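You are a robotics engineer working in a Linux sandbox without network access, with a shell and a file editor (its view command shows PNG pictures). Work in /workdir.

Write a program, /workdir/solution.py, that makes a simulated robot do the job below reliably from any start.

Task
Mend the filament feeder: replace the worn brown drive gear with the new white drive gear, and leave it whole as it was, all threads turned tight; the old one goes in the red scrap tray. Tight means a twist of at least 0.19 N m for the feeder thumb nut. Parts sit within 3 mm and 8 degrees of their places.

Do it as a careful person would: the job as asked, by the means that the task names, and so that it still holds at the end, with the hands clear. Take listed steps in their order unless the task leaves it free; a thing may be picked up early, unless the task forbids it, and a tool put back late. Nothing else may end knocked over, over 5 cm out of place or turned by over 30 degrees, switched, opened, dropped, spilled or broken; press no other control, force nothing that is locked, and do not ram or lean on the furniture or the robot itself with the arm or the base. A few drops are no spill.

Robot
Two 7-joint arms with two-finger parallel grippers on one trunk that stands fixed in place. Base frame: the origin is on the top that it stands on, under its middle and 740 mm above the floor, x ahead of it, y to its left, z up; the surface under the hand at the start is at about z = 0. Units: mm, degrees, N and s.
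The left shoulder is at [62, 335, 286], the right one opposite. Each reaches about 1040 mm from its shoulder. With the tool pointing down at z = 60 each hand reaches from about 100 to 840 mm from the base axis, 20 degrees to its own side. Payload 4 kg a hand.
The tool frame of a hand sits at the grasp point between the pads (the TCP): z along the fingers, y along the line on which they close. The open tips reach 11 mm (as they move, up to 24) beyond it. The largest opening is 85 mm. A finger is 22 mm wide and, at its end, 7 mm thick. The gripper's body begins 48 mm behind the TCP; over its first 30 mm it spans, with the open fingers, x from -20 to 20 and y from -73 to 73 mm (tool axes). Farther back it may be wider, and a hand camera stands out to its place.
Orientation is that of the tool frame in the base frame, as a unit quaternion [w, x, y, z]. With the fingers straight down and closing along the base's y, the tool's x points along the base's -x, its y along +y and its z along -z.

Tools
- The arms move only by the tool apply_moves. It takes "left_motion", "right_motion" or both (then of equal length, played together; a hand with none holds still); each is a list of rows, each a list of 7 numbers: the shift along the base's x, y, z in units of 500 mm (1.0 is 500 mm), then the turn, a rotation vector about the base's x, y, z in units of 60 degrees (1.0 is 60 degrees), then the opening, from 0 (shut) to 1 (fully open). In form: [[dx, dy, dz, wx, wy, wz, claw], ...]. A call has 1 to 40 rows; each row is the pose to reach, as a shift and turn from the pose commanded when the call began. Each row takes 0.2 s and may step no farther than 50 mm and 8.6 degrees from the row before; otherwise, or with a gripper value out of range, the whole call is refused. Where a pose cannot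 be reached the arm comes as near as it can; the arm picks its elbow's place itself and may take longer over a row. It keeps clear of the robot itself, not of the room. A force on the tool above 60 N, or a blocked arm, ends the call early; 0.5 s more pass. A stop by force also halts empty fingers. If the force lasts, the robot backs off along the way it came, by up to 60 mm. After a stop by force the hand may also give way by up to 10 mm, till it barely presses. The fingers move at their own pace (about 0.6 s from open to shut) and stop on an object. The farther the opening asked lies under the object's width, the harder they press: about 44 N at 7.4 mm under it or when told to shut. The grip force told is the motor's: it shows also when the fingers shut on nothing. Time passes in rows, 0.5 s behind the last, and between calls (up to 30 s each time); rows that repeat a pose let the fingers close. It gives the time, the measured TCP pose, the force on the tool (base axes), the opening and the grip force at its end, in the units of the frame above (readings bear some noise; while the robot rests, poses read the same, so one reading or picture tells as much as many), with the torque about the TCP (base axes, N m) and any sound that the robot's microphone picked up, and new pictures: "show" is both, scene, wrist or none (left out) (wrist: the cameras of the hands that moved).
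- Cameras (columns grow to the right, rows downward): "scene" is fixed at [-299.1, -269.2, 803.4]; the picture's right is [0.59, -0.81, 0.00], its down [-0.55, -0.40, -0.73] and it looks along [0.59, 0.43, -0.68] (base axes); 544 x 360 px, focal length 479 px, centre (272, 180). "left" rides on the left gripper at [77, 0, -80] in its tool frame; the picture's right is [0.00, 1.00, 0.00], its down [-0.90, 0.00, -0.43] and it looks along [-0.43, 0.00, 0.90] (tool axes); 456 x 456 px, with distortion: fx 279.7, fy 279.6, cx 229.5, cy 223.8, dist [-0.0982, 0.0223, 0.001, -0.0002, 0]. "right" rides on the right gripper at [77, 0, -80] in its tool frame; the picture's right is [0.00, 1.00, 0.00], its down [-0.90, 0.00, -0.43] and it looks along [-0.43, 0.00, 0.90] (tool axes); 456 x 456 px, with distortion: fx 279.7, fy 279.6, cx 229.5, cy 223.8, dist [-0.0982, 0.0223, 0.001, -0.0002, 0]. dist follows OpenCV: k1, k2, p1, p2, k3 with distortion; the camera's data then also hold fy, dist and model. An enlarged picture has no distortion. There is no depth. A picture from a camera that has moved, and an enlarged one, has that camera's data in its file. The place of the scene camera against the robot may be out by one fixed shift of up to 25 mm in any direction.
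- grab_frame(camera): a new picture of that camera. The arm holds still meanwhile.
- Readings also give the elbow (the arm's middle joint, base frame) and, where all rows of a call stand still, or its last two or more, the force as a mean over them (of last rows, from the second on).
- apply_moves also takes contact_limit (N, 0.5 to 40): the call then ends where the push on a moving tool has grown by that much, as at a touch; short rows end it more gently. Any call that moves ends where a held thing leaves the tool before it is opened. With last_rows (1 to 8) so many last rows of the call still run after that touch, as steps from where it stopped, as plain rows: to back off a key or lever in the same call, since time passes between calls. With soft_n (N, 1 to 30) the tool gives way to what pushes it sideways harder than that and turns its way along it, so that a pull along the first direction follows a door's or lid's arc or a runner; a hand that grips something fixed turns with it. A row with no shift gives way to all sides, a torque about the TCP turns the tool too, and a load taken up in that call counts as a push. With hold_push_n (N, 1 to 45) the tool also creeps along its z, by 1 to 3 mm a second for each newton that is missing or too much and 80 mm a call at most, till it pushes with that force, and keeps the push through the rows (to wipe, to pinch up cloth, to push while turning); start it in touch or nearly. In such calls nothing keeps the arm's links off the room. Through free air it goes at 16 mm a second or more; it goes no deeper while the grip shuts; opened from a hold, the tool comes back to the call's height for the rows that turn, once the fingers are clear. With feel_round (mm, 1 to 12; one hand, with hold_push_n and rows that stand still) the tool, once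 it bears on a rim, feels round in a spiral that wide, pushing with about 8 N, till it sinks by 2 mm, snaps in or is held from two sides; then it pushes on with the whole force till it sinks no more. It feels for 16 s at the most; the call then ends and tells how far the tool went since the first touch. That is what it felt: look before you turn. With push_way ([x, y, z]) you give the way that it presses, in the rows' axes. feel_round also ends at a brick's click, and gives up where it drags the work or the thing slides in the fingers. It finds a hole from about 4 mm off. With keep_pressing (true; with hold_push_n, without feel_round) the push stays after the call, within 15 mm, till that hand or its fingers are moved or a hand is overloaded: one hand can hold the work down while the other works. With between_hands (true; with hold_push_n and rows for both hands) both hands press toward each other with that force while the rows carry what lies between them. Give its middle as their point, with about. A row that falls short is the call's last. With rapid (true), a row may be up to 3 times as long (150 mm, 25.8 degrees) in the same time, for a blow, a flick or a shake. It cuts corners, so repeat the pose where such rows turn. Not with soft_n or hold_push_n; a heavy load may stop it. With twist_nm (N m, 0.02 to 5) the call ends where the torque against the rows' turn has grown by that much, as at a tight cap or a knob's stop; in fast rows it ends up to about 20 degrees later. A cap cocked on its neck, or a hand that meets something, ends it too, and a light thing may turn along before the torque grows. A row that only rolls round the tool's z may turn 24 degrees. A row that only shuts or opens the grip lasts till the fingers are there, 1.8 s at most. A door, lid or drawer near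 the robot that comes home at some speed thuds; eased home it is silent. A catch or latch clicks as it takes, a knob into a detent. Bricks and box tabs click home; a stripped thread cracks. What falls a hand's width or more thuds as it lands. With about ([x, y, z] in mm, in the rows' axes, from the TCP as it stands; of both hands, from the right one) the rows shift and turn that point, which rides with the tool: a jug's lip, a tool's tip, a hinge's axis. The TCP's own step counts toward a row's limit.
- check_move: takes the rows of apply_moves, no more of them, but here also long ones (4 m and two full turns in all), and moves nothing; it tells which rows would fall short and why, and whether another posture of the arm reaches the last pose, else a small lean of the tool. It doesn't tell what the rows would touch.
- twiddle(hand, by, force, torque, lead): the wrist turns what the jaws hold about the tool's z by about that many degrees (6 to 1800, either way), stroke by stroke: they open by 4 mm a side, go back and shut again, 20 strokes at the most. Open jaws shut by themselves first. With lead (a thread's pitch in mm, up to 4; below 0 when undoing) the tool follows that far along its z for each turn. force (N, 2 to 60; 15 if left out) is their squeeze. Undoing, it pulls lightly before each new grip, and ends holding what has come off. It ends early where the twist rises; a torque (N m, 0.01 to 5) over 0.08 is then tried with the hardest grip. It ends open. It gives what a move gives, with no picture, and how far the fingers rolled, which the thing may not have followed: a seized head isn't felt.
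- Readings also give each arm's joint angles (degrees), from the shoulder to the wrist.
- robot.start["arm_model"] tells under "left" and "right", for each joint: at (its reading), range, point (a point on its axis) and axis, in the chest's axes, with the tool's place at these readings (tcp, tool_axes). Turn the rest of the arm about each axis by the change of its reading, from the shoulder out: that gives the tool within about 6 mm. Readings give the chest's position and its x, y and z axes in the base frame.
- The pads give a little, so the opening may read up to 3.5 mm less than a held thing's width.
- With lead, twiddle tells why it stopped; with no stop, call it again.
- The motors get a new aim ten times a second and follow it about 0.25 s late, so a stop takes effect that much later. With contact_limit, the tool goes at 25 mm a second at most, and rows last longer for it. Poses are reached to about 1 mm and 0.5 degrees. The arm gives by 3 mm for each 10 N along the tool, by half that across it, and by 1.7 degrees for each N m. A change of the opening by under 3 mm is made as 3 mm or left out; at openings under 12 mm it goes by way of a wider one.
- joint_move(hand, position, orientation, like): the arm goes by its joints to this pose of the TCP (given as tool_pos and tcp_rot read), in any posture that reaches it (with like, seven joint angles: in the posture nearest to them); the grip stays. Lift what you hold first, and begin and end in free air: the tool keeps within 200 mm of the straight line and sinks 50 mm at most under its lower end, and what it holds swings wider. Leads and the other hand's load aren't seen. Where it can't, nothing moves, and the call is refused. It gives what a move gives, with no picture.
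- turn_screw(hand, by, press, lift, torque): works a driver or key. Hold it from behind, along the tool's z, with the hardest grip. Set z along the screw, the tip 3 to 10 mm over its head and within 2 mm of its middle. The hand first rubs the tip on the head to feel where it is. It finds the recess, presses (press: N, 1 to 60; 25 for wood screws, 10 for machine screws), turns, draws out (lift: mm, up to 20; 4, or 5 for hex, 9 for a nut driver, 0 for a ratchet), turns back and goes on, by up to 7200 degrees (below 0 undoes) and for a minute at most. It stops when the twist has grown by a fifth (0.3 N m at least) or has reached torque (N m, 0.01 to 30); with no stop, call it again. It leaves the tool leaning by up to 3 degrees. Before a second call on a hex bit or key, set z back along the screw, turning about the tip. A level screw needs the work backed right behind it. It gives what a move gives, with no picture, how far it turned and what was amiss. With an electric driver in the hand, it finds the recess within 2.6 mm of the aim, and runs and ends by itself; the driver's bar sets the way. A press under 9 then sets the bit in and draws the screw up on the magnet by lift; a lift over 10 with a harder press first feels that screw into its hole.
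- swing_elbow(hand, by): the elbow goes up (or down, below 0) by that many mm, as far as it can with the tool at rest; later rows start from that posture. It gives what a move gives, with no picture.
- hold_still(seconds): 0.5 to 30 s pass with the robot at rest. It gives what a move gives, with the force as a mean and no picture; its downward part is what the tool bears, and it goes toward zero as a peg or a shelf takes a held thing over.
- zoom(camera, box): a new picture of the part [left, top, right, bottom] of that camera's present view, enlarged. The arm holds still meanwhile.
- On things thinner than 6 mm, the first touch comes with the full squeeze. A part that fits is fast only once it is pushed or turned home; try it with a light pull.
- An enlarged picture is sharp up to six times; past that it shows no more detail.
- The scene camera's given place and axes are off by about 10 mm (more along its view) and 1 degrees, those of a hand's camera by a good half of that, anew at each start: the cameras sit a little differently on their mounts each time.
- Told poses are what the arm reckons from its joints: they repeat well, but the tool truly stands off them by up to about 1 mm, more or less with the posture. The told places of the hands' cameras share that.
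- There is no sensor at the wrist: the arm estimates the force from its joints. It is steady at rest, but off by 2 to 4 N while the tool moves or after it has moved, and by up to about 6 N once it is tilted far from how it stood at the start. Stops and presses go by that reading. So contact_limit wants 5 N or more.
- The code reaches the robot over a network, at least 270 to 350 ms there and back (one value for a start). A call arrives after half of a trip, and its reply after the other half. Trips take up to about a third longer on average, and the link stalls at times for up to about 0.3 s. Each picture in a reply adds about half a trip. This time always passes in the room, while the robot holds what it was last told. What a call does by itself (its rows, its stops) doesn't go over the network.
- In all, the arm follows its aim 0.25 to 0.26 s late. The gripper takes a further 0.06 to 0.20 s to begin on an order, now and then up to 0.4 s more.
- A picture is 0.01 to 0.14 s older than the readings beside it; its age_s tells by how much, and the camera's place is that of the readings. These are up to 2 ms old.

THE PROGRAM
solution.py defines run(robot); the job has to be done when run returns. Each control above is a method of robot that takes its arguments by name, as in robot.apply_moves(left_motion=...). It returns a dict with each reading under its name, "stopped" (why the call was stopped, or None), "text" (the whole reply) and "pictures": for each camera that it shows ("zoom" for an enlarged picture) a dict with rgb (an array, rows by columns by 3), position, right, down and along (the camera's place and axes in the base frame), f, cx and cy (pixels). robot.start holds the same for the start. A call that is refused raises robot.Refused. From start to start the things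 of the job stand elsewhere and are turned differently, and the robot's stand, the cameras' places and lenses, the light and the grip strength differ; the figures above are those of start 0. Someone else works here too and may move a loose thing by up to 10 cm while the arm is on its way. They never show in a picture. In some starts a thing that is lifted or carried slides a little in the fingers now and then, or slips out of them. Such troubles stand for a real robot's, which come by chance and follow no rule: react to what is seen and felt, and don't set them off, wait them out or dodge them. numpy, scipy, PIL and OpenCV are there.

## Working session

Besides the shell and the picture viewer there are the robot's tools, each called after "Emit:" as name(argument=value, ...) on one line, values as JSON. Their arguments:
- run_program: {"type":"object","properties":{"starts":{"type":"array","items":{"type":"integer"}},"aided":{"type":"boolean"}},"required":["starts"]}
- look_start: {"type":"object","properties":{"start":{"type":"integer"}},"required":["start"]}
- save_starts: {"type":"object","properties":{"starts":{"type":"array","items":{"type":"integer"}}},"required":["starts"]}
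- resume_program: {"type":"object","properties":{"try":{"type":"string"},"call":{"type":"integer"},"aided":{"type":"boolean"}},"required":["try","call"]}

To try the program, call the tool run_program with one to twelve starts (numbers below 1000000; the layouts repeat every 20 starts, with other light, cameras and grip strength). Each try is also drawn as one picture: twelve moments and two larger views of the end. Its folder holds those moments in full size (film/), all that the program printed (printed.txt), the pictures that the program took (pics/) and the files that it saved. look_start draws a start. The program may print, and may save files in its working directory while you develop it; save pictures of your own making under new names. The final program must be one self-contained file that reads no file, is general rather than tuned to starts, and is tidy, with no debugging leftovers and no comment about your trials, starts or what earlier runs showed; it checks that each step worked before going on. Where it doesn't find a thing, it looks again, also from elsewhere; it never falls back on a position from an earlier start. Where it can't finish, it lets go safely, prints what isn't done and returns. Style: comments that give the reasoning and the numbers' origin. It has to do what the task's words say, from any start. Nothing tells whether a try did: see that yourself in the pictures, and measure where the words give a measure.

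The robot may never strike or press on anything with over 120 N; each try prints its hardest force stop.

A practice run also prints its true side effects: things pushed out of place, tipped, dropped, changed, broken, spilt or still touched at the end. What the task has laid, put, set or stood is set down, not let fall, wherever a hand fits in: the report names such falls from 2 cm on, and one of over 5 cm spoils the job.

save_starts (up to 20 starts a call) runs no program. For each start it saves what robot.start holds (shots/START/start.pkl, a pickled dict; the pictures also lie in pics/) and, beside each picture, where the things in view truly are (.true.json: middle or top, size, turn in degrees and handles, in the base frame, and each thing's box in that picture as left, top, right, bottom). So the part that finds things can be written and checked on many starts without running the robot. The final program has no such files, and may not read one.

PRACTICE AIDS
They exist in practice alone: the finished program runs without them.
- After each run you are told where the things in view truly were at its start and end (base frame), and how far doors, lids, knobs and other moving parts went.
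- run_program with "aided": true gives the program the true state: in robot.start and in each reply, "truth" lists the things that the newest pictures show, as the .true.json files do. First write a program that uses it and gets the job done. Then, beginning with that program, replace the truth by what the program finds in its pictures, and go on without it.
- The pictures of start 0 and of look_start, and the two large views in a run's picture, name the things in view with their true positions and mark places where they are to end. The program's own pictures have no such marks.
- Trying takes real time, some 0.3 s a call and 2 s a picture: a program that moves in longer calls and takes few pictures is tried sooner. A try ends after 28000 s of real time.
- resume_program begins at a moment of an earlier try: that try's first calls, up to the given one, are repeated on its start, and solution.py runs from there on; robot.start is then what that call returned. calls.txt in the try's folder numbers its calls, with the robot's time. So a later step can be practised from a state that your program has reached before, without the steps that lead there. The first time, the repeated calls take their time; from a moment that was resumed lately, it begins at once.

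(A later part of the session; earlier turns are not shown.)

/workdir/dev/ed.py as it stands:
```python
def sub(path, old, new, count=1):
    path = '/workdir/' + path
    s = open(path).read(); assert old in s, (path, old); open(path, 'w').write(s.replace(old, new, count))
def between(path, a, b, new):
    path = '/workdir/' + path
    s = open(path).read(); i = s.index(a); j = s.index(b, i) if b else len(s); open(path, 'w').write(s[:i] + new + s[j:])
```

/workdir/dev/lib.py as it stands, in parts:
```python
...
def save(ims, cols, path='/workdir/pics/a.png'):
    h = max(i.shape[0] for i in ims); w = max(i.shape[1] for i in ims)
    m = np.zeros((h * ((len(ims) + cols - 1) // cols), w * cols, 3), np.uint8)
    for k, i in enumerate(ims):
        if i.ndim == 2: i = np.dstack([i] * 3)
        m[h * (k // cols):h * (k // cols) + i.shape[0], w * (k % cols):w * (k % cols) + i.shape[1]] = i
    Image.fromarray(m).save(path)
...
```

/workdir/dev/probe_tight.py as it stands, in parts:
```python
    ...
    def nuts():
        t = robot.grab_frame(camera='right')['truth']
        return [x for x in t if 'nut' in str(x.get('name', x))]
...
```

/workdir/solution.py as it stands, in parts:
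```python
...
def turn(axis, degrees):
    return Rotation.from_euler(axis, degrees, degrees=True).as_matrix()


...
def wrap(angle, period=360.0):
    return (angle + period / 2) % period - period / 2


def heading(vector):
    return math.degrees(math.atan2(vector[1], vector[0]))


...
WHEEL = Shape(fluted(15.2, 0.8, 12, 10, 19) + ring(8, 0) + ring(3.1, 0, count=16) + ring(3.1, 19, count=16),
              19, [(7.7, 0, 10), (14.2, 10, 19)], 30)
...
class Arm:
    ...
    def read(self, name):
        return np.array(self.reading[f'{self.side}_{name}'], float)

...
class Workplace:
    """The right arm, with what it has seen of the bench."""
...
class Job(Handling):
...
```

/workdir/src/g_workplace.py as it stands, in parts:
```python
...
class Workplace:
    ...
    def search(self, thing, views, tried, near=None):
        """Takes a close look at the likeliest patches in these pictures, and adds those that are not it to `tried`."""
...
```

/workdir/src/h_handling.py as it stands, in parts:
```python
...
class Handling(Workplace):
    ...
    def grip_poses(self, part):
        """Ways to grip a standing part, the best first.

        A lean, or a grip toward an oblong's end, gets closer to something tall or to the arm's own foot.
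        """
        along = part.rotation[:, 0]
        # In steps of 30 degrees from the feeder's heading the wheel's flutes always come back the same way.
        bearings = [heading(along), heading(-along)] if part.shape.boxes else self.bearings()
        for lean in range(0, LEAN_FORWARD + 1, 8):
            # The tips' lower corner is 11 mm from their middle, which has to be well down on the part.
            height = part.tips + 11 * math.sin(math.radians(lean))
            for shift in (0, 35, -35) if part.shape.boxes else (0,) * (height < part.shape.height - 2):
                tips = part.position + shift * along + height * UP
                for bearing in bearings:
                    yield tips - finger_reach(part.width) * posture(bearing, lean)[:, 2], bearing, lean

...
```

View /tmp/searches.png

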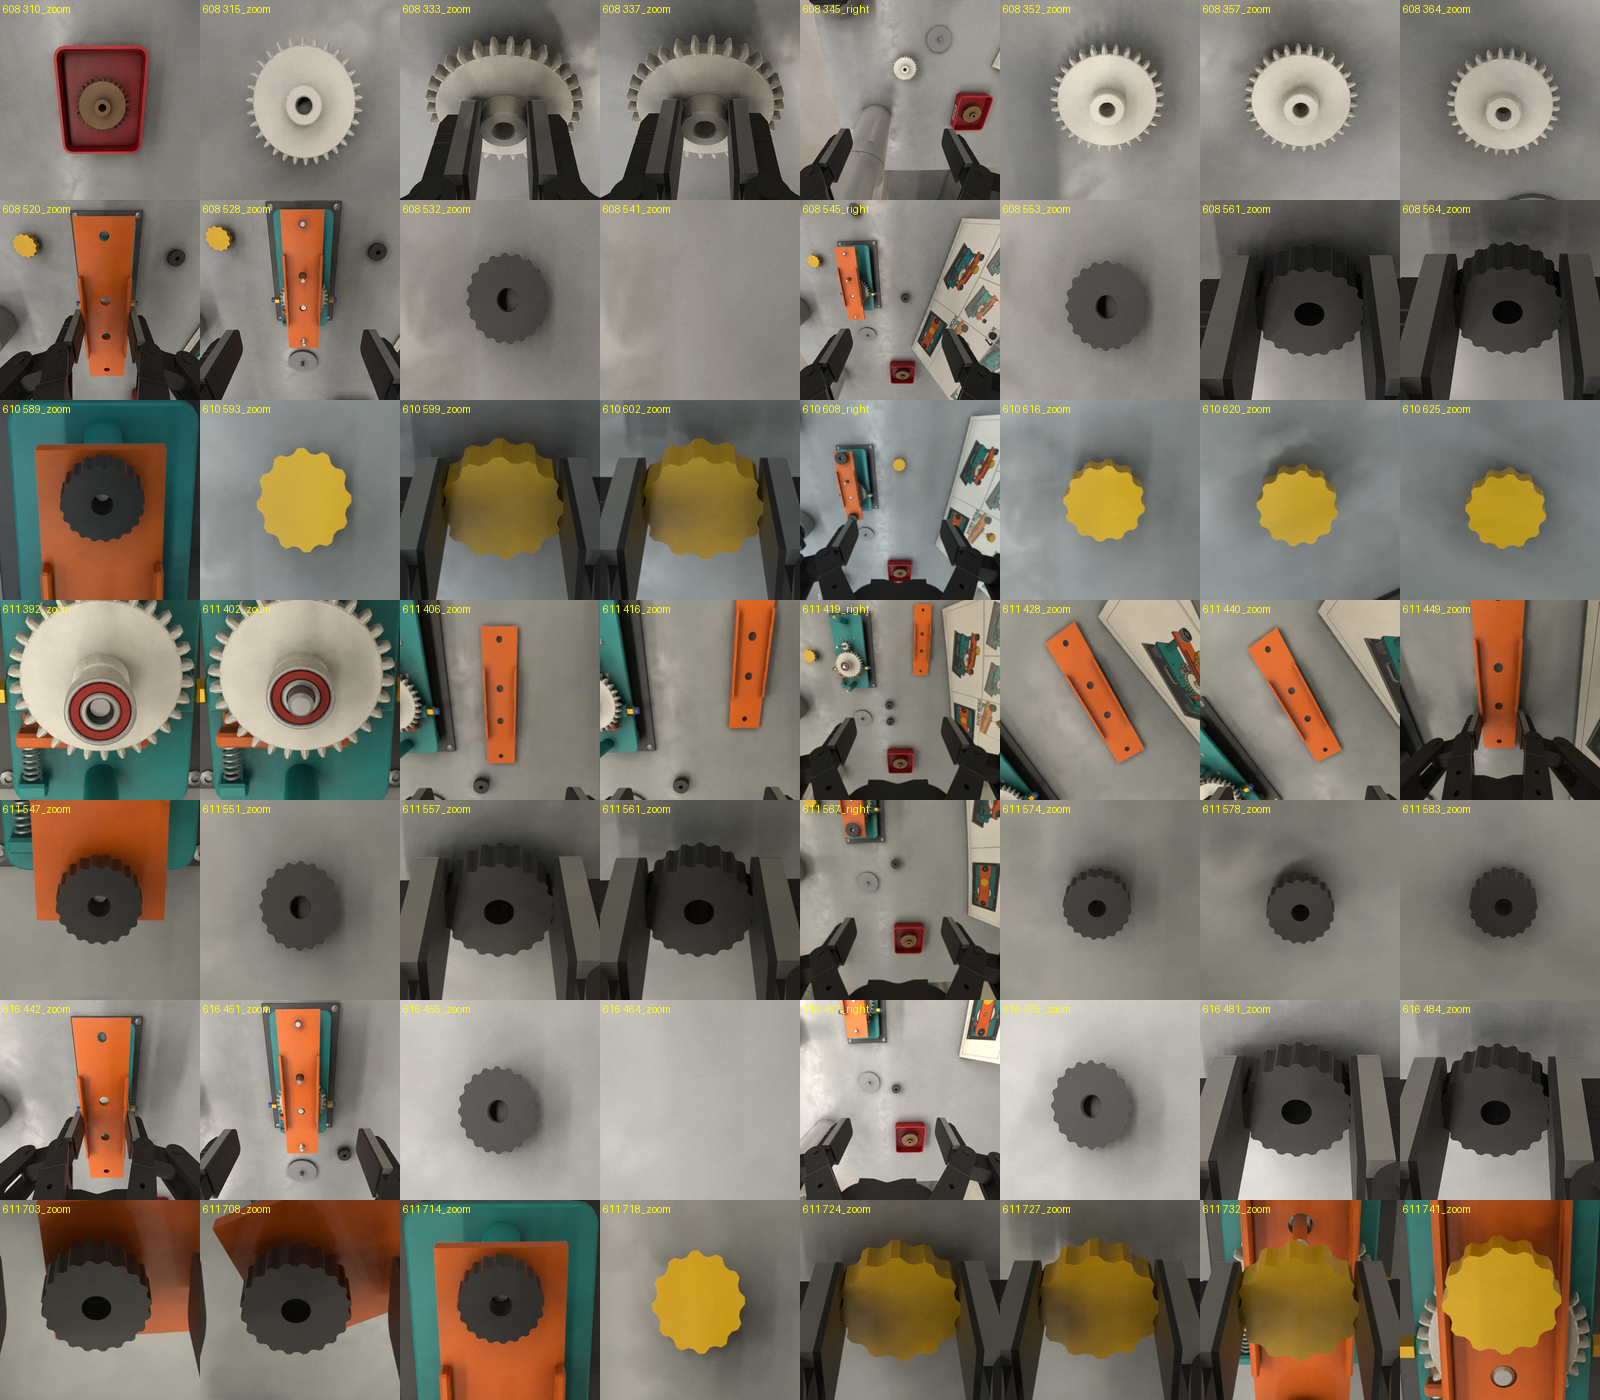

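```bash
cd /workdir; grep -n "^WHEEL =" -B1 -A3 src/d_parts.py; grep -n "def spins" -A5 src/d_parts.py; grep -n "def wrap" -A4 src/*.py; python3 - <<'EOF'
import re,glob,numpy as np
E={'table':[], 'mounted':[]}
for f in glob.glob('/workdir/runs/0[234]*/log.txt'):
    if int(f.split('/')[-2][:3])<27: continue
    for l in open(f):
        m=re.search(r'accept True feed wheel m\S+ mid \[(.*?)\] R\(h(\S+) t0.0\) TRUE \[\(\[.*?\], (\S+), 0\)',l)
        if m:
            z=float(m[1].split(',')[2]); e=(float(m[2])-float(m[3])+15)%30-15
            E['table' if z<30 else 'mounted'].append((round(e,1), float(m[3])))
for k,v in E.items():
    e=np.array([a for a,_ in v]); print(k,len(e),'mean %.1f sd %.1f'%(e.mean(),e.std()),'worst',sorted(v,key=lambda a:-abs(a[0]))[:5])
    print('   with the wheel turned:',[a for a in v if abs((a[1]+15)%30-15)>5][:14])
EOF
```

```text
109-
110:WHEEL = Shape(fluted(15.2, 0.8, 12, 10, 19) + ring(8, 0) + ring(3.1, 0, count=16) + ring(3.1, 19, count=16),
111-              19, [(7.7, 0, 10), (14.2, 10, 19)], 30)
112-NUT = Shape(fluted(12.0, 0.4, 20, 5, 14) + ring(3.2, 14, count=48) + ring(3.6, 0, count=48)
113-            + ring(7.2, 0) + ring(7.5, 5),
27:    def spins(self):
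28-        """Turns about z, close enough together that one of them lays the flutes or teeth right."""
29-        return [0.0] if self.period is None else np.arange(5) * self.period / 5
30-
31-    def attitudes(self):
32-        """Rotations that cover all the ways in which the thing may come to lie."""
src/b_geometry.py:22:def wrap(angle, period=360.0):
src/b_geometry.py-23-    return (angle + period / 2) % period - period / 2
src/b_geometry.py-24-
src/b_geometry.py-25-
src/b_geometry.py-26-def heading(vector):
table 85 mean 3.7 sd 0.4 worst [(4.6, -88.0), (4.4, -90.0), (4.4, -95.0), (4.3, -91.0), (4.3, -91.0)]
   with the wheel turned: [(4.0, -101.0), (3.7, -101.0), (3.7, -68.0), (3.5, -68.0), (4.0, 52.0), (2.9, 21.0), (3.9, -97.0), (4.1, -97.0), (3.7, -77.0), (3.2, -80.0), (3.9, -100.0), (1.5, -131.0), (4.0, -131.0), (3.3, -157.0)]
mounted 158 mean 3.8 sd 0.2 worst [(4.4, -92.0), (4.4, -90.0), (4.3, -91.0), (4.2, -92.0), (4.2, -92.0)]
   with the wheel turned: [(3.6, -78.0), (3.4, -78.0), (3.3, -100.0), (3.9, -102.0)]
```

```bash
cd /workdir; python3 - <<'EOF'
exec(open('/workdir/dev/ed.py').read())
sub('src/h_handling.py', """        # In steps of 30 degrees from the feeder's heading the wheel's flutes always come back the same way.
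        bearings = [heading(along), heading(-along)] if part.shape.boxes else self.bearings()
""", """        # Always gripped square to its flutes, which are 30 degrees apart, the wheel goes back on as it came off.
        spun = wrap(heading(along) - self.feeder_heading, WHEEL.period) if part.shape is WHEEL else 0.0
        bearings = [heading(along), heading(-along)] if part.shape.boxes else self.bearings(self.feeder_heading + spun)
""")
EOF
dev/build.sh; awk 'length>125' solution.py; diff dev/solution_v4.py solution.py; cp solution.py dev/solution_v5.py
python3 - <<'EOF'
import sys; sys.argv=['x','/workdir/dev/solution_v5.py']
exec(open('/workdir/dev/map512.py').read().split("if __name__")[0])
S.Workplace.__init__ = lambda self, robot: None
job=S.Job(None); job.feeder_heading=90.
for part in (job.wheel, job.nuts[0], job.cover):
    for h in (93.7, 81, -40):
        part.position, part.rotation = np.zeros(3), S.turn('z', h)
        print(part.name, h, [round(p[1],1) for p in job.grip_poses(part)][:3])
EOF
```

```text
1944 solution.py
1344,1345c1344,1346
<         # In steps of 30 degrees from the feeder's heading the wheel's flutes always come back the same way.
<         bearings = [heading(along), heading(-along)] if part.shape.boxes else self.bearings()
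---
>         # Always gripped square to its flutes, which are 30 degrees apart, the wheel goes back on as it came off.
>         spun = wrap(heading(along) - self.feeder_heading, WHEEL.period) if part.shape is WHEEL else 0.0
>         bearings = [heading(along), heading(-along)] if part.shape.boxes else self.bearings(self.feeder_heading + spun)
feed wheel 93.7 [93.7, 63.7, 123.7]
feed wheel 81 [81.0, 51.0, 111.0]
feed wheel -40 [80.0, 50.0, 110.0]
thumb nut by the wheel 93.7 [90.0, 60.0, 120.0]
thumb nut by the wheel 81 [90.0, 60.0, 120.0]
thumb nut by the wheel -40 [90.0, 60.0, 120.0]
gear cover 93.7 [93.7, -86.3, 93.7]
gear cover 81 [81.0, -99.0, 81.0]
gear cover -40 [-40.0, 140.0, -40.0]
```

Emit:
run_program(starts=[700,701,702,703,704,705,706,707,708,709,710,711], aided=false)

```text
start 700: the program ran to its end; ended at 1610 s after 574 calls; force stops 0; side effects: none; picture: runs/051_start700/film.png
truly, at the start (base frame, mm): new white drive gear middle [273.0, 76.0, 16.0], turned 160.0 degrees; orange gear cover middle [185.0, 200.0, 80.0], turned -90.0 degrees; feeder thumb nut middle [185.0, 272.0, 86.0], turned -90.0 degrees; feeder thumb nut middle [185.0, 128.0, 86.0], turned -90.0 degrees; yellow feed wheel middle [185.0, 220.0, 94.0], turned -90.0 degrees; worn brown drive gear middle [185.0, 180.0, 50.0], turned -90.0 degrees; red scrap tray inside top [300.0, -200.0, 4.0], turned -90.0 degrees; leaflet middle [496.0, 242.0, 133.0], turned -100.0 degrees; gear peg middle [180.0, 0.0, 9.0], turned -90.0 degrees; red scrap tray middle [300.0, -200.0, 14.0], turned -90.0 degrees
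truly, at the end (base frame, mm): new white drive gear middle [185.0, 180.0, 50.0], turned 160.0 degrees; orange gear cover middle [185.0, 200.0, 80.0], turned -90.0 degrees; feeder thumb nut middle [185.0, 272.0, 86.0], turned -114.0 degrees; feeder thumb nut middle [185.0, 128.0, 86.0], turned 62.0 degrees; yellow feed wheel middle [185.0, 220.0, 94.0], turned -94.0 degrees; worn brown drive gear middle [300.0, -200.0, 20.0], turned -90.0 degrees; red scrap tray inside top [300.0, -200.0, 4.0], turned -90.0 degrees; red scrap tray middle [300.0, -200.0, 14.0], turned -90.0 degrees; gear peg middle [180.0, 0.0, 9.0], turned -90.0 degrees
The feeder is mended and the old gear is in the scrap tray.

start 701: the program ran to its end; ended at 2456 s after 1700 calls; force stops 0; side effects: none; picture: runs/051_start701/film.png
truly, at the start (base frame, mm): steel pinion middle [185.0, 220.0, 46.0], turned -72.0 degrees; new white drive gear middle [304.0, 44.0, 16.0], turned -86.0 degrees; orange gear cover middle [185.0, 200.0, 80.0], turned -90.0 degrees; feeder thumb nut middle [185.0, 272.0, 86.0], turned -90.0 degrees; feeder thumb nut middle [185.0, 128.0, 86.0], turned -90.0 degrees; yellow feed wheel middle [185.0, 220.0, 94.0], turned -90.0 degrees; worn brown drive gear middle [185.0, 180.0, 50.0], turned -90.0 degrees; red scrap tray inside top [300.0, -200.0, 4.0], turned -90.0 degrees; leaflet middle [504.0, 150.0, 133.0], turned -97.0 degrees; gear peg middle [180.0, 0.0, 9.0], turned -90.0 degrees; red scrap tray middle [300.0, -200.0, 14.0], turned -90.0 degrees
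truly, at the end (base frame, mm): steel pinion middle [185.0, 220.0, 46.0], turned -78.0 degrees; new white drive gear middle [185.0, 180.0, 50.0], turned -86.0 degrees; orange gear cover middle [185.0, 200.0, 80.0], turned -90.0 degrees; feeder thumb nut middle [185.0, 272.0, 86.0], turned -135.0 degrees; feeder thumb nut middle [185.0, 128.0, 86.0], turned 58.0 degrees; yellow feed wheel middle [283.0, 406.0, 12.0], turned 58.0 degrees; worn brown drive gear middle [300.0, -200.0, 20.0], turned -91.0 degrees; red scrap tray inside top [300.0, -200.0, 4.0], turned -90.0 degrees; red scrap tray middle [300.0, -200.0, 14.0], turned -90.0 degrees
Stopped: the feed wheel was not found. Not done: fit the feed wheel; see that the old gear is still in the tray.

start 702: the program ran to its end; ended at 1647 s after 583 calls; force stops 0; side effects: none; picture: runs/051_start702/film.png
truly, at the start (base frame, mm): new white drive gear middle [378.0, 126.0, 16.0], turned -60.0 degrees; orange gear cover middle [235.0, 200.0, 80.0], turned -90.0 degrees; feeder thumb nut middle [235.0, 272.0, 86.0], turned -90.0 degrees; feeder thumb nut middle [235.0, 128.0, 86.0], turned -90.0 degrees; yellow feed wheel middle [235.0, 220.0, 94.0], turned -90.0 degrees; worn brown drive gear middle [235.0, 180.0, 50.0], turned -90.0 degrees; red scrap tray inside top [350.0, -200.0, 4.0], turned -90.0 degrees; leaflet middle [599.0, 254.0, 133.0], turned -97.0 degrees; gear peg middle [344.0, 88.0, 9.0], turned -94.0 degrees
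truly, at the end (base frame, mm): new white drive gear middle [235.0, 179.0, 50.0], turned -59.0 degrees; orange gear cover middle [235.0, 200.0, 80.0], turned -90.0 degrees; feeder thumb nut middle [235.0, 272.0, 86.0], turned -114.0 degrees; feeder thumb nut middle [235.0, 128.0, 86.0], turned 67.0 degrees; yellow feed wheel middle [235.0, 220.0, 94.0], turned -91.0 degrees; worn brown drive gear middle [350.0, -200.0, 20.0], turned -91.0 degrees; red scrap tray inside top [350.0, -200.0, 4.0], turned -90.0 degrees; red scrap tray middle [350.0, -200.0, 14.0], turned -90.0 degrees; gear peg middle [344.0, 88.0, 9.0], turned -94.0 degrees
The feeder is mended and the old gear is in the scrap tray.

start 703: the program ran to its end; ended at 1623 s after 575 calls; force stops 0; side effects: none; picture: runs/051_start703/film.png
truly, at the start (base frame, mm): new white drive gear middle [359.0, 104.0, 16.0], turned 159.0 degrees; orange gear cover middle [235.0, 150.0, 80.0], turned -90.0 degrees; feeder thumb nut middle [235.0, 222.0, 86.0], turned -90.0 degrees; feeder thumb nut middle [235.0, 78.0, 86.0], turned -90.0 degrees; yellow feed wheel middle [235.0, 170.0, 94.0], turned -90.0 degrees; worn brown drive gear middle [235.0, 130.0, 50.0], turned -90.0 degrees; red scrap tray inside top [350.0, -250.0, 4.0], turned -90.0 degrees; gear peg middle [230.0, -50.0, 9.0], turned -90.0 degrees; leaflet middle [619.0, 288.0, 133.0], turned -101.0 degrees; red scrap tray middle [350.0, -250.0, 14.0], turned -90.0 degrees
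truly, at the end (base frame, mm): new white drive gear middle [235.0, 130.0, 50.0], turned 159.0 degrees; orange gear cover middle [235.0, 150.0, 80.0], turned -90.0 degrees; feeder thumb nut middle [235.0, 222.0, 86.0], turned -124.0 degrees; feeder thumb nut middle [235.0, 78.0, 86.0], turned 64.0 degrees; yellow feed wheel middle [235.0, 170.0, 94.0], turned -92.0 degrees; worn brown drive gear middle [350.0, -249.0, 20.0], turned -91.0 degrees; red scrap tray inside top [350.0, -250.0, 4.0], turned -90.0 degrees; red scrap tray middle [350.0, -250.0, 14.0], turned -90.0 degrees; gear peg middle [230.0, -50.0, 9.0], turned -90.0 degrees
The feeder is mended and the old gear is in the scrap tray.

start 704: the program ran to its end; ended at 1861 s after 673 calls; force stops 2, the hardest at 72 N; side effects: none; picture: runs/051_start704/film.png
truly, at the start (base frame, mm): new white drive gear middle [100.0, -126.0, 16.0], turned -144.0 degrees; orange gear cover middle [235.0, 50.0, 80.0], turned -90.0 degrees; feeder thumb nut middle [235.0, 122.0, 86.0], turned -90.0 degrees; feeder thumb nut middle [235.0, -22.0, 86.0], turned -90.0 degrees; yellow feed wheel middle [235.0, 70.0, 94.0], turned -90.0 degrees; worn brown drive gear middle [235.0, 30.0, 50.0], turned -90.0 degrees; red scrap tray inside top [350.0, -350.0, 4.0], turned -90.0 degrees; red scrap tray middle [350.0, -350.0, 14.0], turned -90.0 degrees; leaflet middle [630.0, -62.0, 133.0], turned -93.0 degrees; gear peg middle [230.0, -150.0, 9.0], turned -90.0 degrees
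truly, at the end (base frame, mm): new white drive gear middle [235.0, 29.0, 50.0], turned -145.0 degrees; orange gear cover middle [235.0, 50.0, 80.0], turned -90.0 degrees; feeder thumb nut middle [235.0, 122.0, 86.0], turned -128.0 degrees; feeder thumb nut middle [235.0, -22.0, 86.0], turned 64.0 degrees; yellow feed wheel middle [235.0, 70.0, 94.0], turned -91.0 degrees; worn brown drive gear middle [350.0, -350.0, 20.0], turned -88.0 degrees; red scrap tray inside top [350.0, -350.0, 4.0], turned -90.0 degrees; red scrap tray middle [350.0, -350.0, 14.0], turned -90.0 degrees; gear peg middle [230.0, -150.0, 9.0], turned -90.0 degrees
The feeder is mended and the old gear is in the scrap tray.

start 705: the program ran to its end; ended at 1836 s after 640 calls; force stops 0; side effects: none; picture: runs/051_start705/film.png
truly, at the start (base frame, mm): new white drive gear middle [213.0, -134.0, 16.0], turned -152.0 degrees; orange gear cover middle [135.0, 50.0, 80.0], turned -90.0 degrees; feeder thumb nut middle [135.0, 122.0, 86.0], turned -90.0 degrees; feeder thumb nut middle [135.0, -22.0, 86.0], turned -90.0 degrees; yellow feed wheel middle [135.0, 70.0, 94.0], turned -90.0 degrees; worn brown drive gear middle [135.0, 30.0, 50.0], turned -90.0 degrees; red scrap tray inside top [250.0, -350.0, 4.0], turned -90.0 degrees; leaflet middle [492.0, -65.0, 133.0], turned -80.0 degrees; red scrap tray middle [250.0, -350.0, 14.0], turned -90.0 degrees
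truly, at the end (base frame, mm): new white drive gear middle [135.0, 30.0, 50.0], turned -152.0 degrees; orange gear cover middle [135.0, 50.0, 80.0], turned -90.0 degrees; feeder thumb nut middle [135.0, 122.0, 86.0], turned 63.0 degrees; feeder thumb nut middle [135.0, -22.0, 86.0], turned 59.0 degrees; yellow feed wheel middle [135.0, 70.0, 94.0], turned -90.0 degrees; worn brown drive gear middle [251.0, -350.0, 20.0], turned -153.0 degrees; red scrap tray inside top [250.0, -350.0, 4.0], turned -90.0 degrees; red scrap tray middle [250.0, -350.0, 14.0], turned -90.0 degrees; gear peg middle [130.0, -150.0, 9.0], turned -90.0 degrees
The feeder is mended and the old gear is in the scrap tray.

start 706: the program ran to its end; ended at 1716 s after 609 calls; force stops 0; side effects: none; picture: runs/051_start706/film.png
truly, at the start (base frame, mm): new white drive gear middle [151.0, 2.0, 16.0], turned -85.0 degrees; orange gear cover middle [235.0, 150.0, 80.0], turned -90.0 degrees; feeder thumb nut middle [235.0, 222.0, 86.0], turned -90.0 degrees; feeder thumb nut middle [235.0, 78.0, 86.0], turned -90.0 degrees; yellow feed wheel middle [235.0, 170.0, 94.0], turned -90.0 degrees; worn brown drive gear middle [235.0, 130.0, 50.0], turned -90.0 degrees; red scrap tray inside top [350.0, -250.0, 4.0], turned -90.0 degrees; leaflet middle [544.0, 133.0, 133.0], turned -74.0 degrees; gear peg middle [230.0, -50.0, 9.0], turned -90.0 degrees; red scrap tray middle [350.0, -250.0, 14.0], turned -90.0 degrees
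truly, at the end (base frame, mm): new white drive gear middle [235.0, 130.0, 50.0], turned -81.0 degrees; orange gear cover middle [235.0, 150.0, 80.0], turned -90.0 degrees; feeder thumb nut middle [235.0, 222.0, 86.0], turned -115.0 degrees; feeder thumb nut middle [235.0, 78.0, 86.0], turned 60.0 degrees; yellow feed wheel middle [235.0, 170.0, 94.0], turned -91.0 degrees; worn brown drive gear middle [351.0, -250.0, 20.0], turned -90.0 degrees; red scrap tray inside top [350.0, -250.0, 4.0], turned -90.0 degrees; red scrap tray middle [350.0, -250.0, 14.0], turned -90.0 degrees; gear peg middle [230.0, -50.0, 9.0], turned -90.0 degrees
The feeder is mended and the old gear is in the scrap tray.

start 707: the program ran to its end; ended at 1726 s after 608 calls; force stops 0; side effects: none; picture: runs/051_start707/film.png
truly, at the start (base frame, mm): new white drive gear middle [347.0, -195.0, 16.0], turned 22.0 degrees; orange gear cover middle [235.0, 50.0, 80.0], turned -90.0 degrees; feeder thumb nut middle [235.0, 122.0, 86.0], turned -90.0 degrees; feeder thumb nut middle [235.0, -22.0, 86.0], turned -90.0 degrees; yellow feed wheel middle [235.0, 70.0, 94.0], turned -90.0 degrees; worn brown drive gear middle [235.0, 30.0, 50.0], turned -90.0 degrees; red scrap tray inside top [350.0, -350.0, 4.0], turned -90.0 degrees; leaflet middle [554.0, 103.0, 133.0], turned -109.0 degrees; red scrap tray middle [350.0, -350.0, 14.0], turned -90.0 degrees; gear peg middle [230.0, -150.0, 9.0], turned -90.0 degrees
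truly, at the end (base frame, mm): new white drive gear middle [235.0, 30.0, 50.0], turned 21.0 degrees; orange gear cover middle [235.0, 50.0, 80.0], turned -90.0 degrees; feeder thumb nut middle [235.0, 122.0, 86.0], turned 60.0 degrees; feeder thumb nut middle [235.0, -22.0, 86.0], turned 68.0 degrees; yellow feed wheel middle [235.0, 70.0, 94.0], turned -91.0 degrees; worn brown drive gear middle [351.0, -351.0, 20.0], turned -92.0 degrees; red scrap tray inside top [350.0, -350.0, 4.0], turned -90.0 degrees; red scrap tray middle [350.0, -350.0, 14.0], turned -90.0 degrees; gear peg middle [230.0, -150.0, 9.0], turned -90.0 degrees
The feeder is mended and the old gear is in the scrap tray.

start 708: the program ran to its end; ended at 1902 s after 719 calls; force stops 0; side effects: none; picture: runs/051_start708/film.png
truly, at the start (base frame, mm): new white drive gear middle [135.0, -169.0, 16.0], turned -161.0 degrees; orange gear cover middle [235.0, 100.0, 80.0], turned -90.0 degrees; feeder thumb nut middle [235.0, 172.0, 86.0], turned -90.0 degrees; feeder thumb nut middle [235.0, 28.0, 86.0], turned -90.0 degrees; yellow feed wheel middle [235.0, 120.0, 94.0], turned -90.0 degrees; worn brown drive gear middle [235.0, 80.0, 50.0], turned -90.0 degrees; red scrap tray inside top [350.0, -300.0, 4.0], turned -90.0 degrees; leaflet middle [528.0, 18.0, 133.0], turned -104.0 degrees; red scrap tray middle [350.0, -300.0, 14.0], turned -90.0 degrees; gear peg middle [230.0, -100.0, 9.0], turned -90.0 degrees
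truly, at the end (base frame, mm): new white drive gear middle [235.0, 80.0, 50.0], turned -124.0 degrees; orange gear cover middle [235.0, 100.0, 80.0], turned -90.0 degrees; feeder thumb nut middle [235.0, 172.0, 86.0], turned -120.0 degrees; feeder thumb nut middle [235.0, 28.0, 86.0], turned -7.0 degrees; yellow feed wheel middle [235.0, 120.0, 94.0], turned -93.0 degrees; worn brown drive gear middle [351.0, -300.0, 20.0], turned -92.0 degrees; red scrap tray inside top [350.0, -300.0, 4.0], turned -90.0 degrees; red scrap tray middle [350.0, -300.0, 14.0], turned -90.0 degrees; gear peg middle [230.0, -100.0, 9.0], turned -90.0 degrees
The feeder is mended and the old gear is in the scrap tray.

start 709: the program ran to its end; ended at 1798 s after 710 calls; force stops 0; side effects: none; picture: runs/051_start709/film.png
truly, at the start (base frame, mm): new white drive gear middle [369.0, 38.0, 16.0], turned -13.0 degrees; orange gear cover middle [235.0, 200.0, 80.0], turned -90.0 degrees; feeder thumb nut middle [235.0, 272.0, 86.0], turned -90.0 degrees; feeder thumb nut middle [235.0, 128.0, 86.0], turned -90.0 degrees; yellow feed wheel middle [235.0, 220.0, 94.0], turned -90.0 degrees; worn brown drive gear middle [235.0, 180.0, 50.0], turned -90.0 degrees; red scrap tray inside top [350.0, -200.0, 4.0], turned -90.0 degrees; gear peg middle [230.0, 0.0, 9.0], turned -90.0 degrees; leaflet middle [528.0, 311.0, 133.0], turned -90.0 degrees; red scrap tray middle [350.0, -200.0, 14.0], turned -90.0 degrees
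truly, at the end (base frame, mm): new white drive gear middle [235.0, 180.0, 50.0], turned -43.0 degrees; orange gear cover middle [236.0, 200.0, 80.0], turned -90.0 degrees; feeder thumb nut middle [235.0, 272.0, 86.0], turned -119.0 degrees; feeder thumb nut middle [235.0, 128.0, 86.0], turned 66.0 degrees; yellow feed wheel middle [235.0, 220.0, 94.0], turned -92.0 degrees; worn brown drive gear middle [351.0, -201.0, 20.0], turned -62.0 degrees; red scrap tray inside top [350.0, -200.0, 4.0], turned -90.0 degrees; red scrap tray middle [350.0, -200.0, 14.0], turned -90.0 degrees; gear peg middle [230.0, 0.0, 9.0], turned -90.0 degrees; leaflet middle [528.0, 311.0, 133.0], turned -90.0 degrees
The feeder is mended and the old gear is in the scrap tray.

start 710: the program ran to its end; ended at 1889 s after 631 calls; force stops 0; side effects: none; picture: runs/051_start710/film.png
truly, at the start (base frame, mm): new white drive gear middle [105.0, 29.0, 16.0], turned 107.0 degrees; orange gear cover middle [235.0, 150.0, 80.0], turned -90.0 degrees; feeder thumb nut middle [235.0, 222.0, 86.0], turned -90.0 degrees; feeder thumb nut middle [235.0, 78.0, 86.0], turned -90.0 degrees; yellow feed wheel middle [235.0, 170.0, 94.0], turned -90.0 degrees; worn brown drive gear middle [235.0, 130.0, 50.0], turned -90.0 degrees; red scrap tray inside top [350.0, -250.0, 4.0], turned -90.0 degrees; leaflet middle [602.0, 94.0, 133.0], turned -95.0 degrees; gear peg middle [230.0, -50.0, 9.0], turned -90.0 degrees; red scrap tray middle [350.0, -250.0, 14.0], turned -90.0 degrees
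truly, at the end (base frame, mm): orange gear cover middle [235.0, 150.0, 80.0], turned -90.0 degrees; feeder thumb nut middle [235.0, 222.0, 86.0], turned -118.0 degrees; worn brown drive gear middle [351.0, -251.0, 20.0], turned -81.0 degrees; red scrap tray inside top [350.0, -250.0, 4.0], turned -90.0 degrees; red scrap tray middle [350.0, -250.0, 14.0], turned -90.0 degrees
The feeder is mended and the old gear is in the scrap tray.

start 711: the program ran to its end; ended at 1737 s after 613 calls; force stops 0; side effects: none; picture: runs/051_start711/film.png
truly, at the start (base frame, mm): new white drive gear middle [223.0, 36.0, 16.0], turned 82.0 degrees; orange gear cover middle [235.0, 150.0, 80.0], turned -90.0 degrees; feeder thumb nut middle [235.0, 222.0, 86.0], turned -90.0 degrees; feeder thumb nut middle [235.0, 78.0, 86.0], turned -90.0 degrees; yellow feed wheel middle [235.0, 170.0, 94.0], turned -90.0 degrees; worn brown drive gear middle [235.0, 130.0, 50.0], turned -90.0 degrees; red scrap tray inside top [350.0, -250.0, 4.0], turned -90.0 degrees; leaflet middle [593.0, 65.0, 133.0], turned -77.0 degrees; gear peg middle [230.0, -50.0, 9.0], turned -90.0 degrees; red scrap tray middle [350.0, -250.0, 14.0], turned -90.0 degrees
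truly, at the end (base frame, mm): new white drive gear middle [235.0, 129.0, 50.0], turned 80.0 degrees; orange gear cover middle [235.0, 150.0, 80.0], turned -90.0 degrees; feeder thumb nut middle [235.0, 222.0, 86.0], turned -120.0 degrees; feeder thumb nut middle [235.0, 78.0, 86.0], turned 65.0 degrees; yellow feed wheel middle [235.0, 170.0, 94.0], turned -91.0 degrees; worn brown drive gear middle [350.0, -250.0, 20.0], turned -91.0 degrees; red scrap tray inside top [350.0, -250.0, 4.0], turned -90.0 degrees; red scrap tray middle [350.0, -250.0, 14.0], turned -90.0 degrees; gear peg middle [230.0, -50.0, 9.0], turned -90.0 degrees
The feeder is mended and the old gear is in the scrap tray.
```

```bash
cd /workdir; cmp solution.py dev/solution_v5.py && echo same; ls runs | tail -15; for s in 701 704 710; do echo == $s; ls runs/051_start$s; cat runs/051_start$s/printed.txt | tail -20; done
```

```text
same
050_start617
050_start618
050_start619
051_start700
051_start701
051_start702
051_start703
051_start704
051_start705
051_start706
051_start707
051_start708
051_start709
051_start710
051_start711
== 701
calls.txt
film
film.png
pics
printed.txt
solution.py
Stopped: the feed wheel was not found. Not done: fit the feed wheel; see that the old gear is still in the tray.
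== 704
calls.txt
film
film.png
pics
printed.txt
solution.py
The feeder is mended and the old gear is in the scrap tray.
== 710
calls.txt
film
film.png
pics
printed.txt
solution.py
The feeder is mended and the old gear is in the scrap tray.
```

View /workdir/runs/051_start710/film.png

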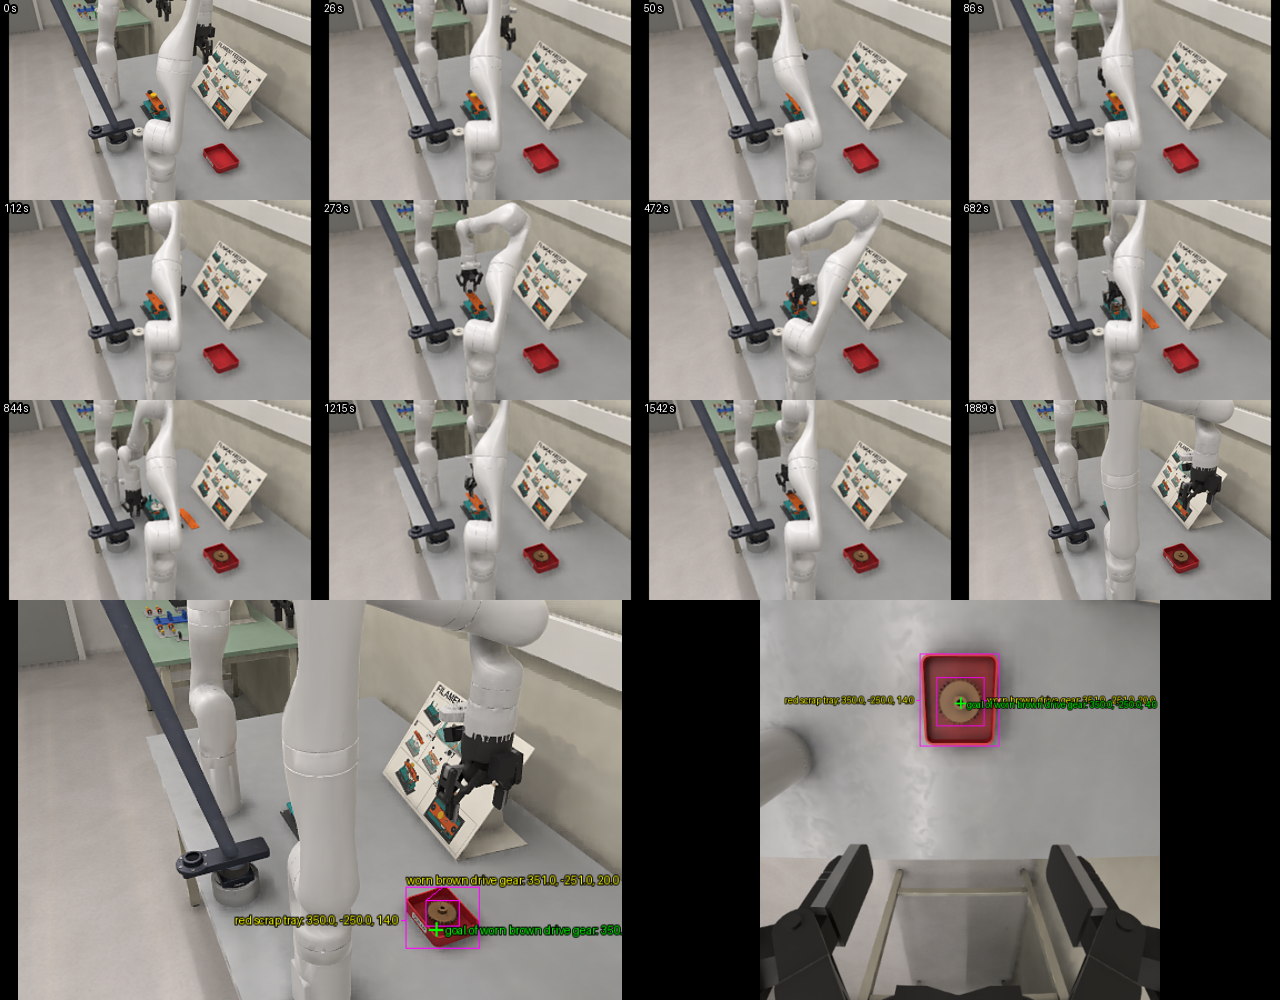

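View /workdir/runs/051_start701/film.png

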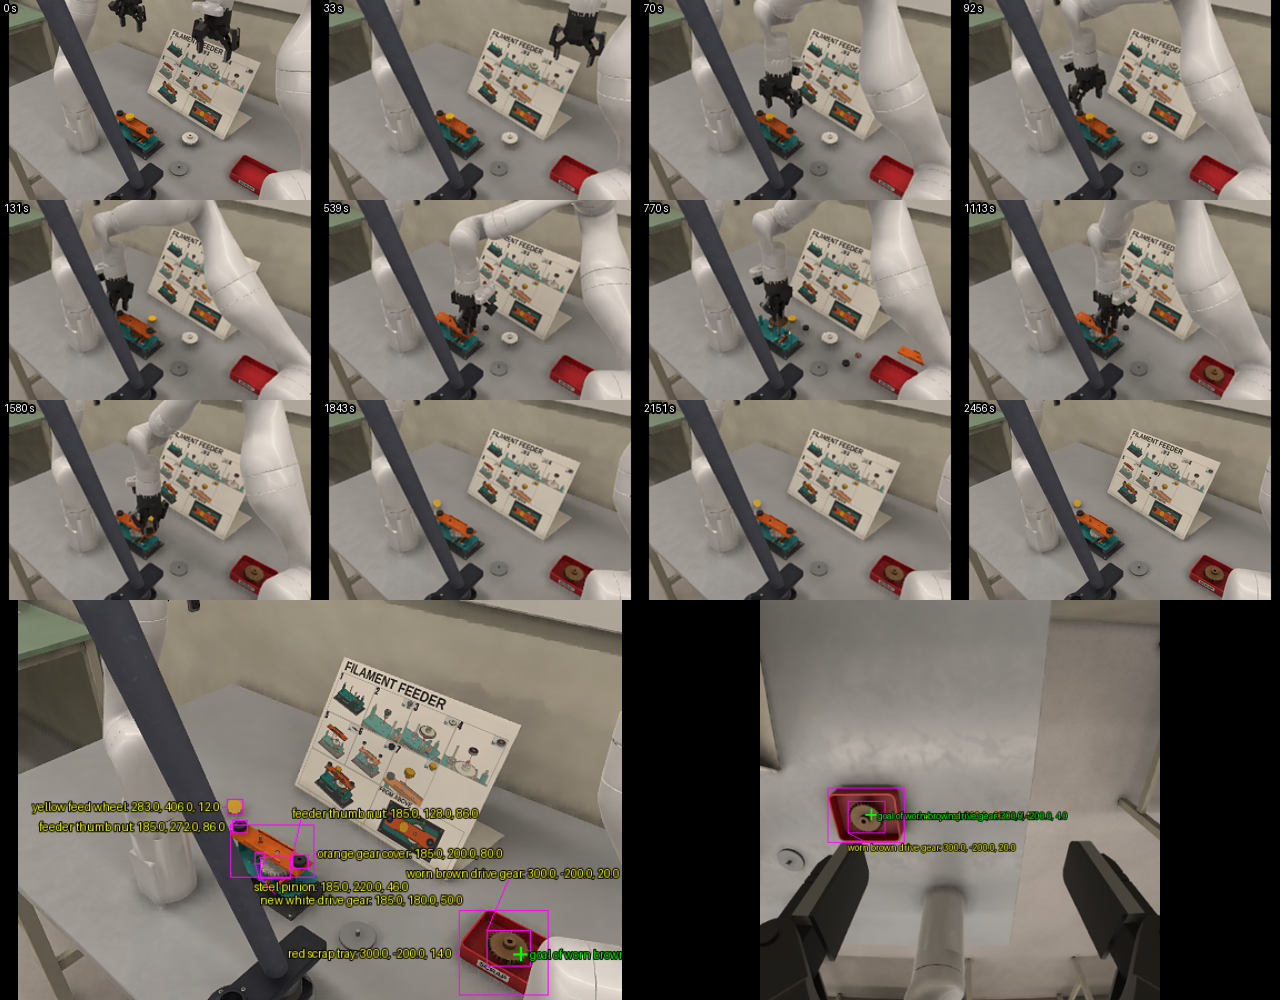

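```bash
cd /workdir; head -3 runs/051_start704/calls.txt | cut -c1-200; echo; grep -n -i -E "force|thud|stopp" runs/051_start704/calls.txt | grep -v twiddle | cut -c1-220 | head -8; echo; for s in 700 701 702 703 704 705 706 707 708 709 710 711; do echo -n "$s: "; ls runs/051_start$s/pics | grep '_right.png' | sed 's/_right.png//' | tr '\n' ' '; echo; done
cat > /tmp/m.py <<'E'
import os,sys
from PIL import Image, ImageDraw
def pics(s):
    d=f'runs/051_start{s}/pics'; return d,sorted([f for f in os.listdir(d) if f.endswith('.png')],key=lambda f:int(f.split('_')[0]))
def sheet(items,out,n=6,w=230):
    im=Image.new('RGB',(n*w,((len(items)+n-1)//n)*w))
    for i,(p,l) in enumerate(items):
        t=Image.open(p).convert('RGB').resize((w,w)); ImageDraw.Draw(t).text((3,3),l,fill=(255,0,255)); im.paste(t,((i%n)*w,(i//n)*w))
    im.save(out)
d,f=pics(710); sheet([(f'{d}/{x}','710 '+x) for x in f[-8:]],'/tmp/end710.png',4,330)
it=[]
for s in range(700,712):
    d,f=pics(s); prev=-99
    seen=0
    for i,x in enumerate(f):
        if x.endswith('_right.png'):
            k=int(x.split('_')[0])
            if i-prev>6:
                seen+=1
                if seen>1 and i>14: it+= [(f'{d}/{y}',f'{s} '+y) for y in (f[i-4:i+2]+f[-6:])[:6]]
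            prev=i
print(len(it)); sheet(it[:60],'/tmp/late.png',6,200)
E
python3 /tmp/m.py
```

```text
1 0.9 s apply_moves
2 5.8 s apply_moves
3 8.1 s swing_elbow


700: 000 007 010 014 017 022 025 029 
701: 000 007 012 015 020 026 029 033 1002 1006 1009 1012 1016 1019 1022 1026 1029 1032 1036 1040 1043 1046 1182 1185 1188 1193 1197 1200 1203 1207 1211 1214 1217 1221 1224 1227 1363 1367 1370 1373 1377 1380 1384 1387 1391 1396 1399 1403 1407 1410 1553 1556 1560 1563 1567 1570 1574 1578 1582 1585 1588 1592 1595 1598 1734 1737 1741 1744 1748 1751 1754 628 631 653 656 794 798 801 804 808 812 815 818 821 824 828 832 835 839 844 847 850 855 859 864 867 
702: 000 007 011 014 018 023 026 030 
703: 000 007 010 014 017 022 025 029 
704: 000 007 011 015 018 023 027 030 379 382 
705: 000 009 012 016 021 026 029 033 
706: 000 010 015 018 022 027 030 035 434 437 
707: 000 006 010 013 018 023 026 031 
708: 000 007 011 014 018 023 026 030 191 194 242 246 508 511 
709: 000 008 011 015 020 025 028 032 106 112 115 121 126 129 135 539 542 
710: 000 006 011 014 019 024 027 031 
711: 000 008 012 016 019 024 027 032 
48
```

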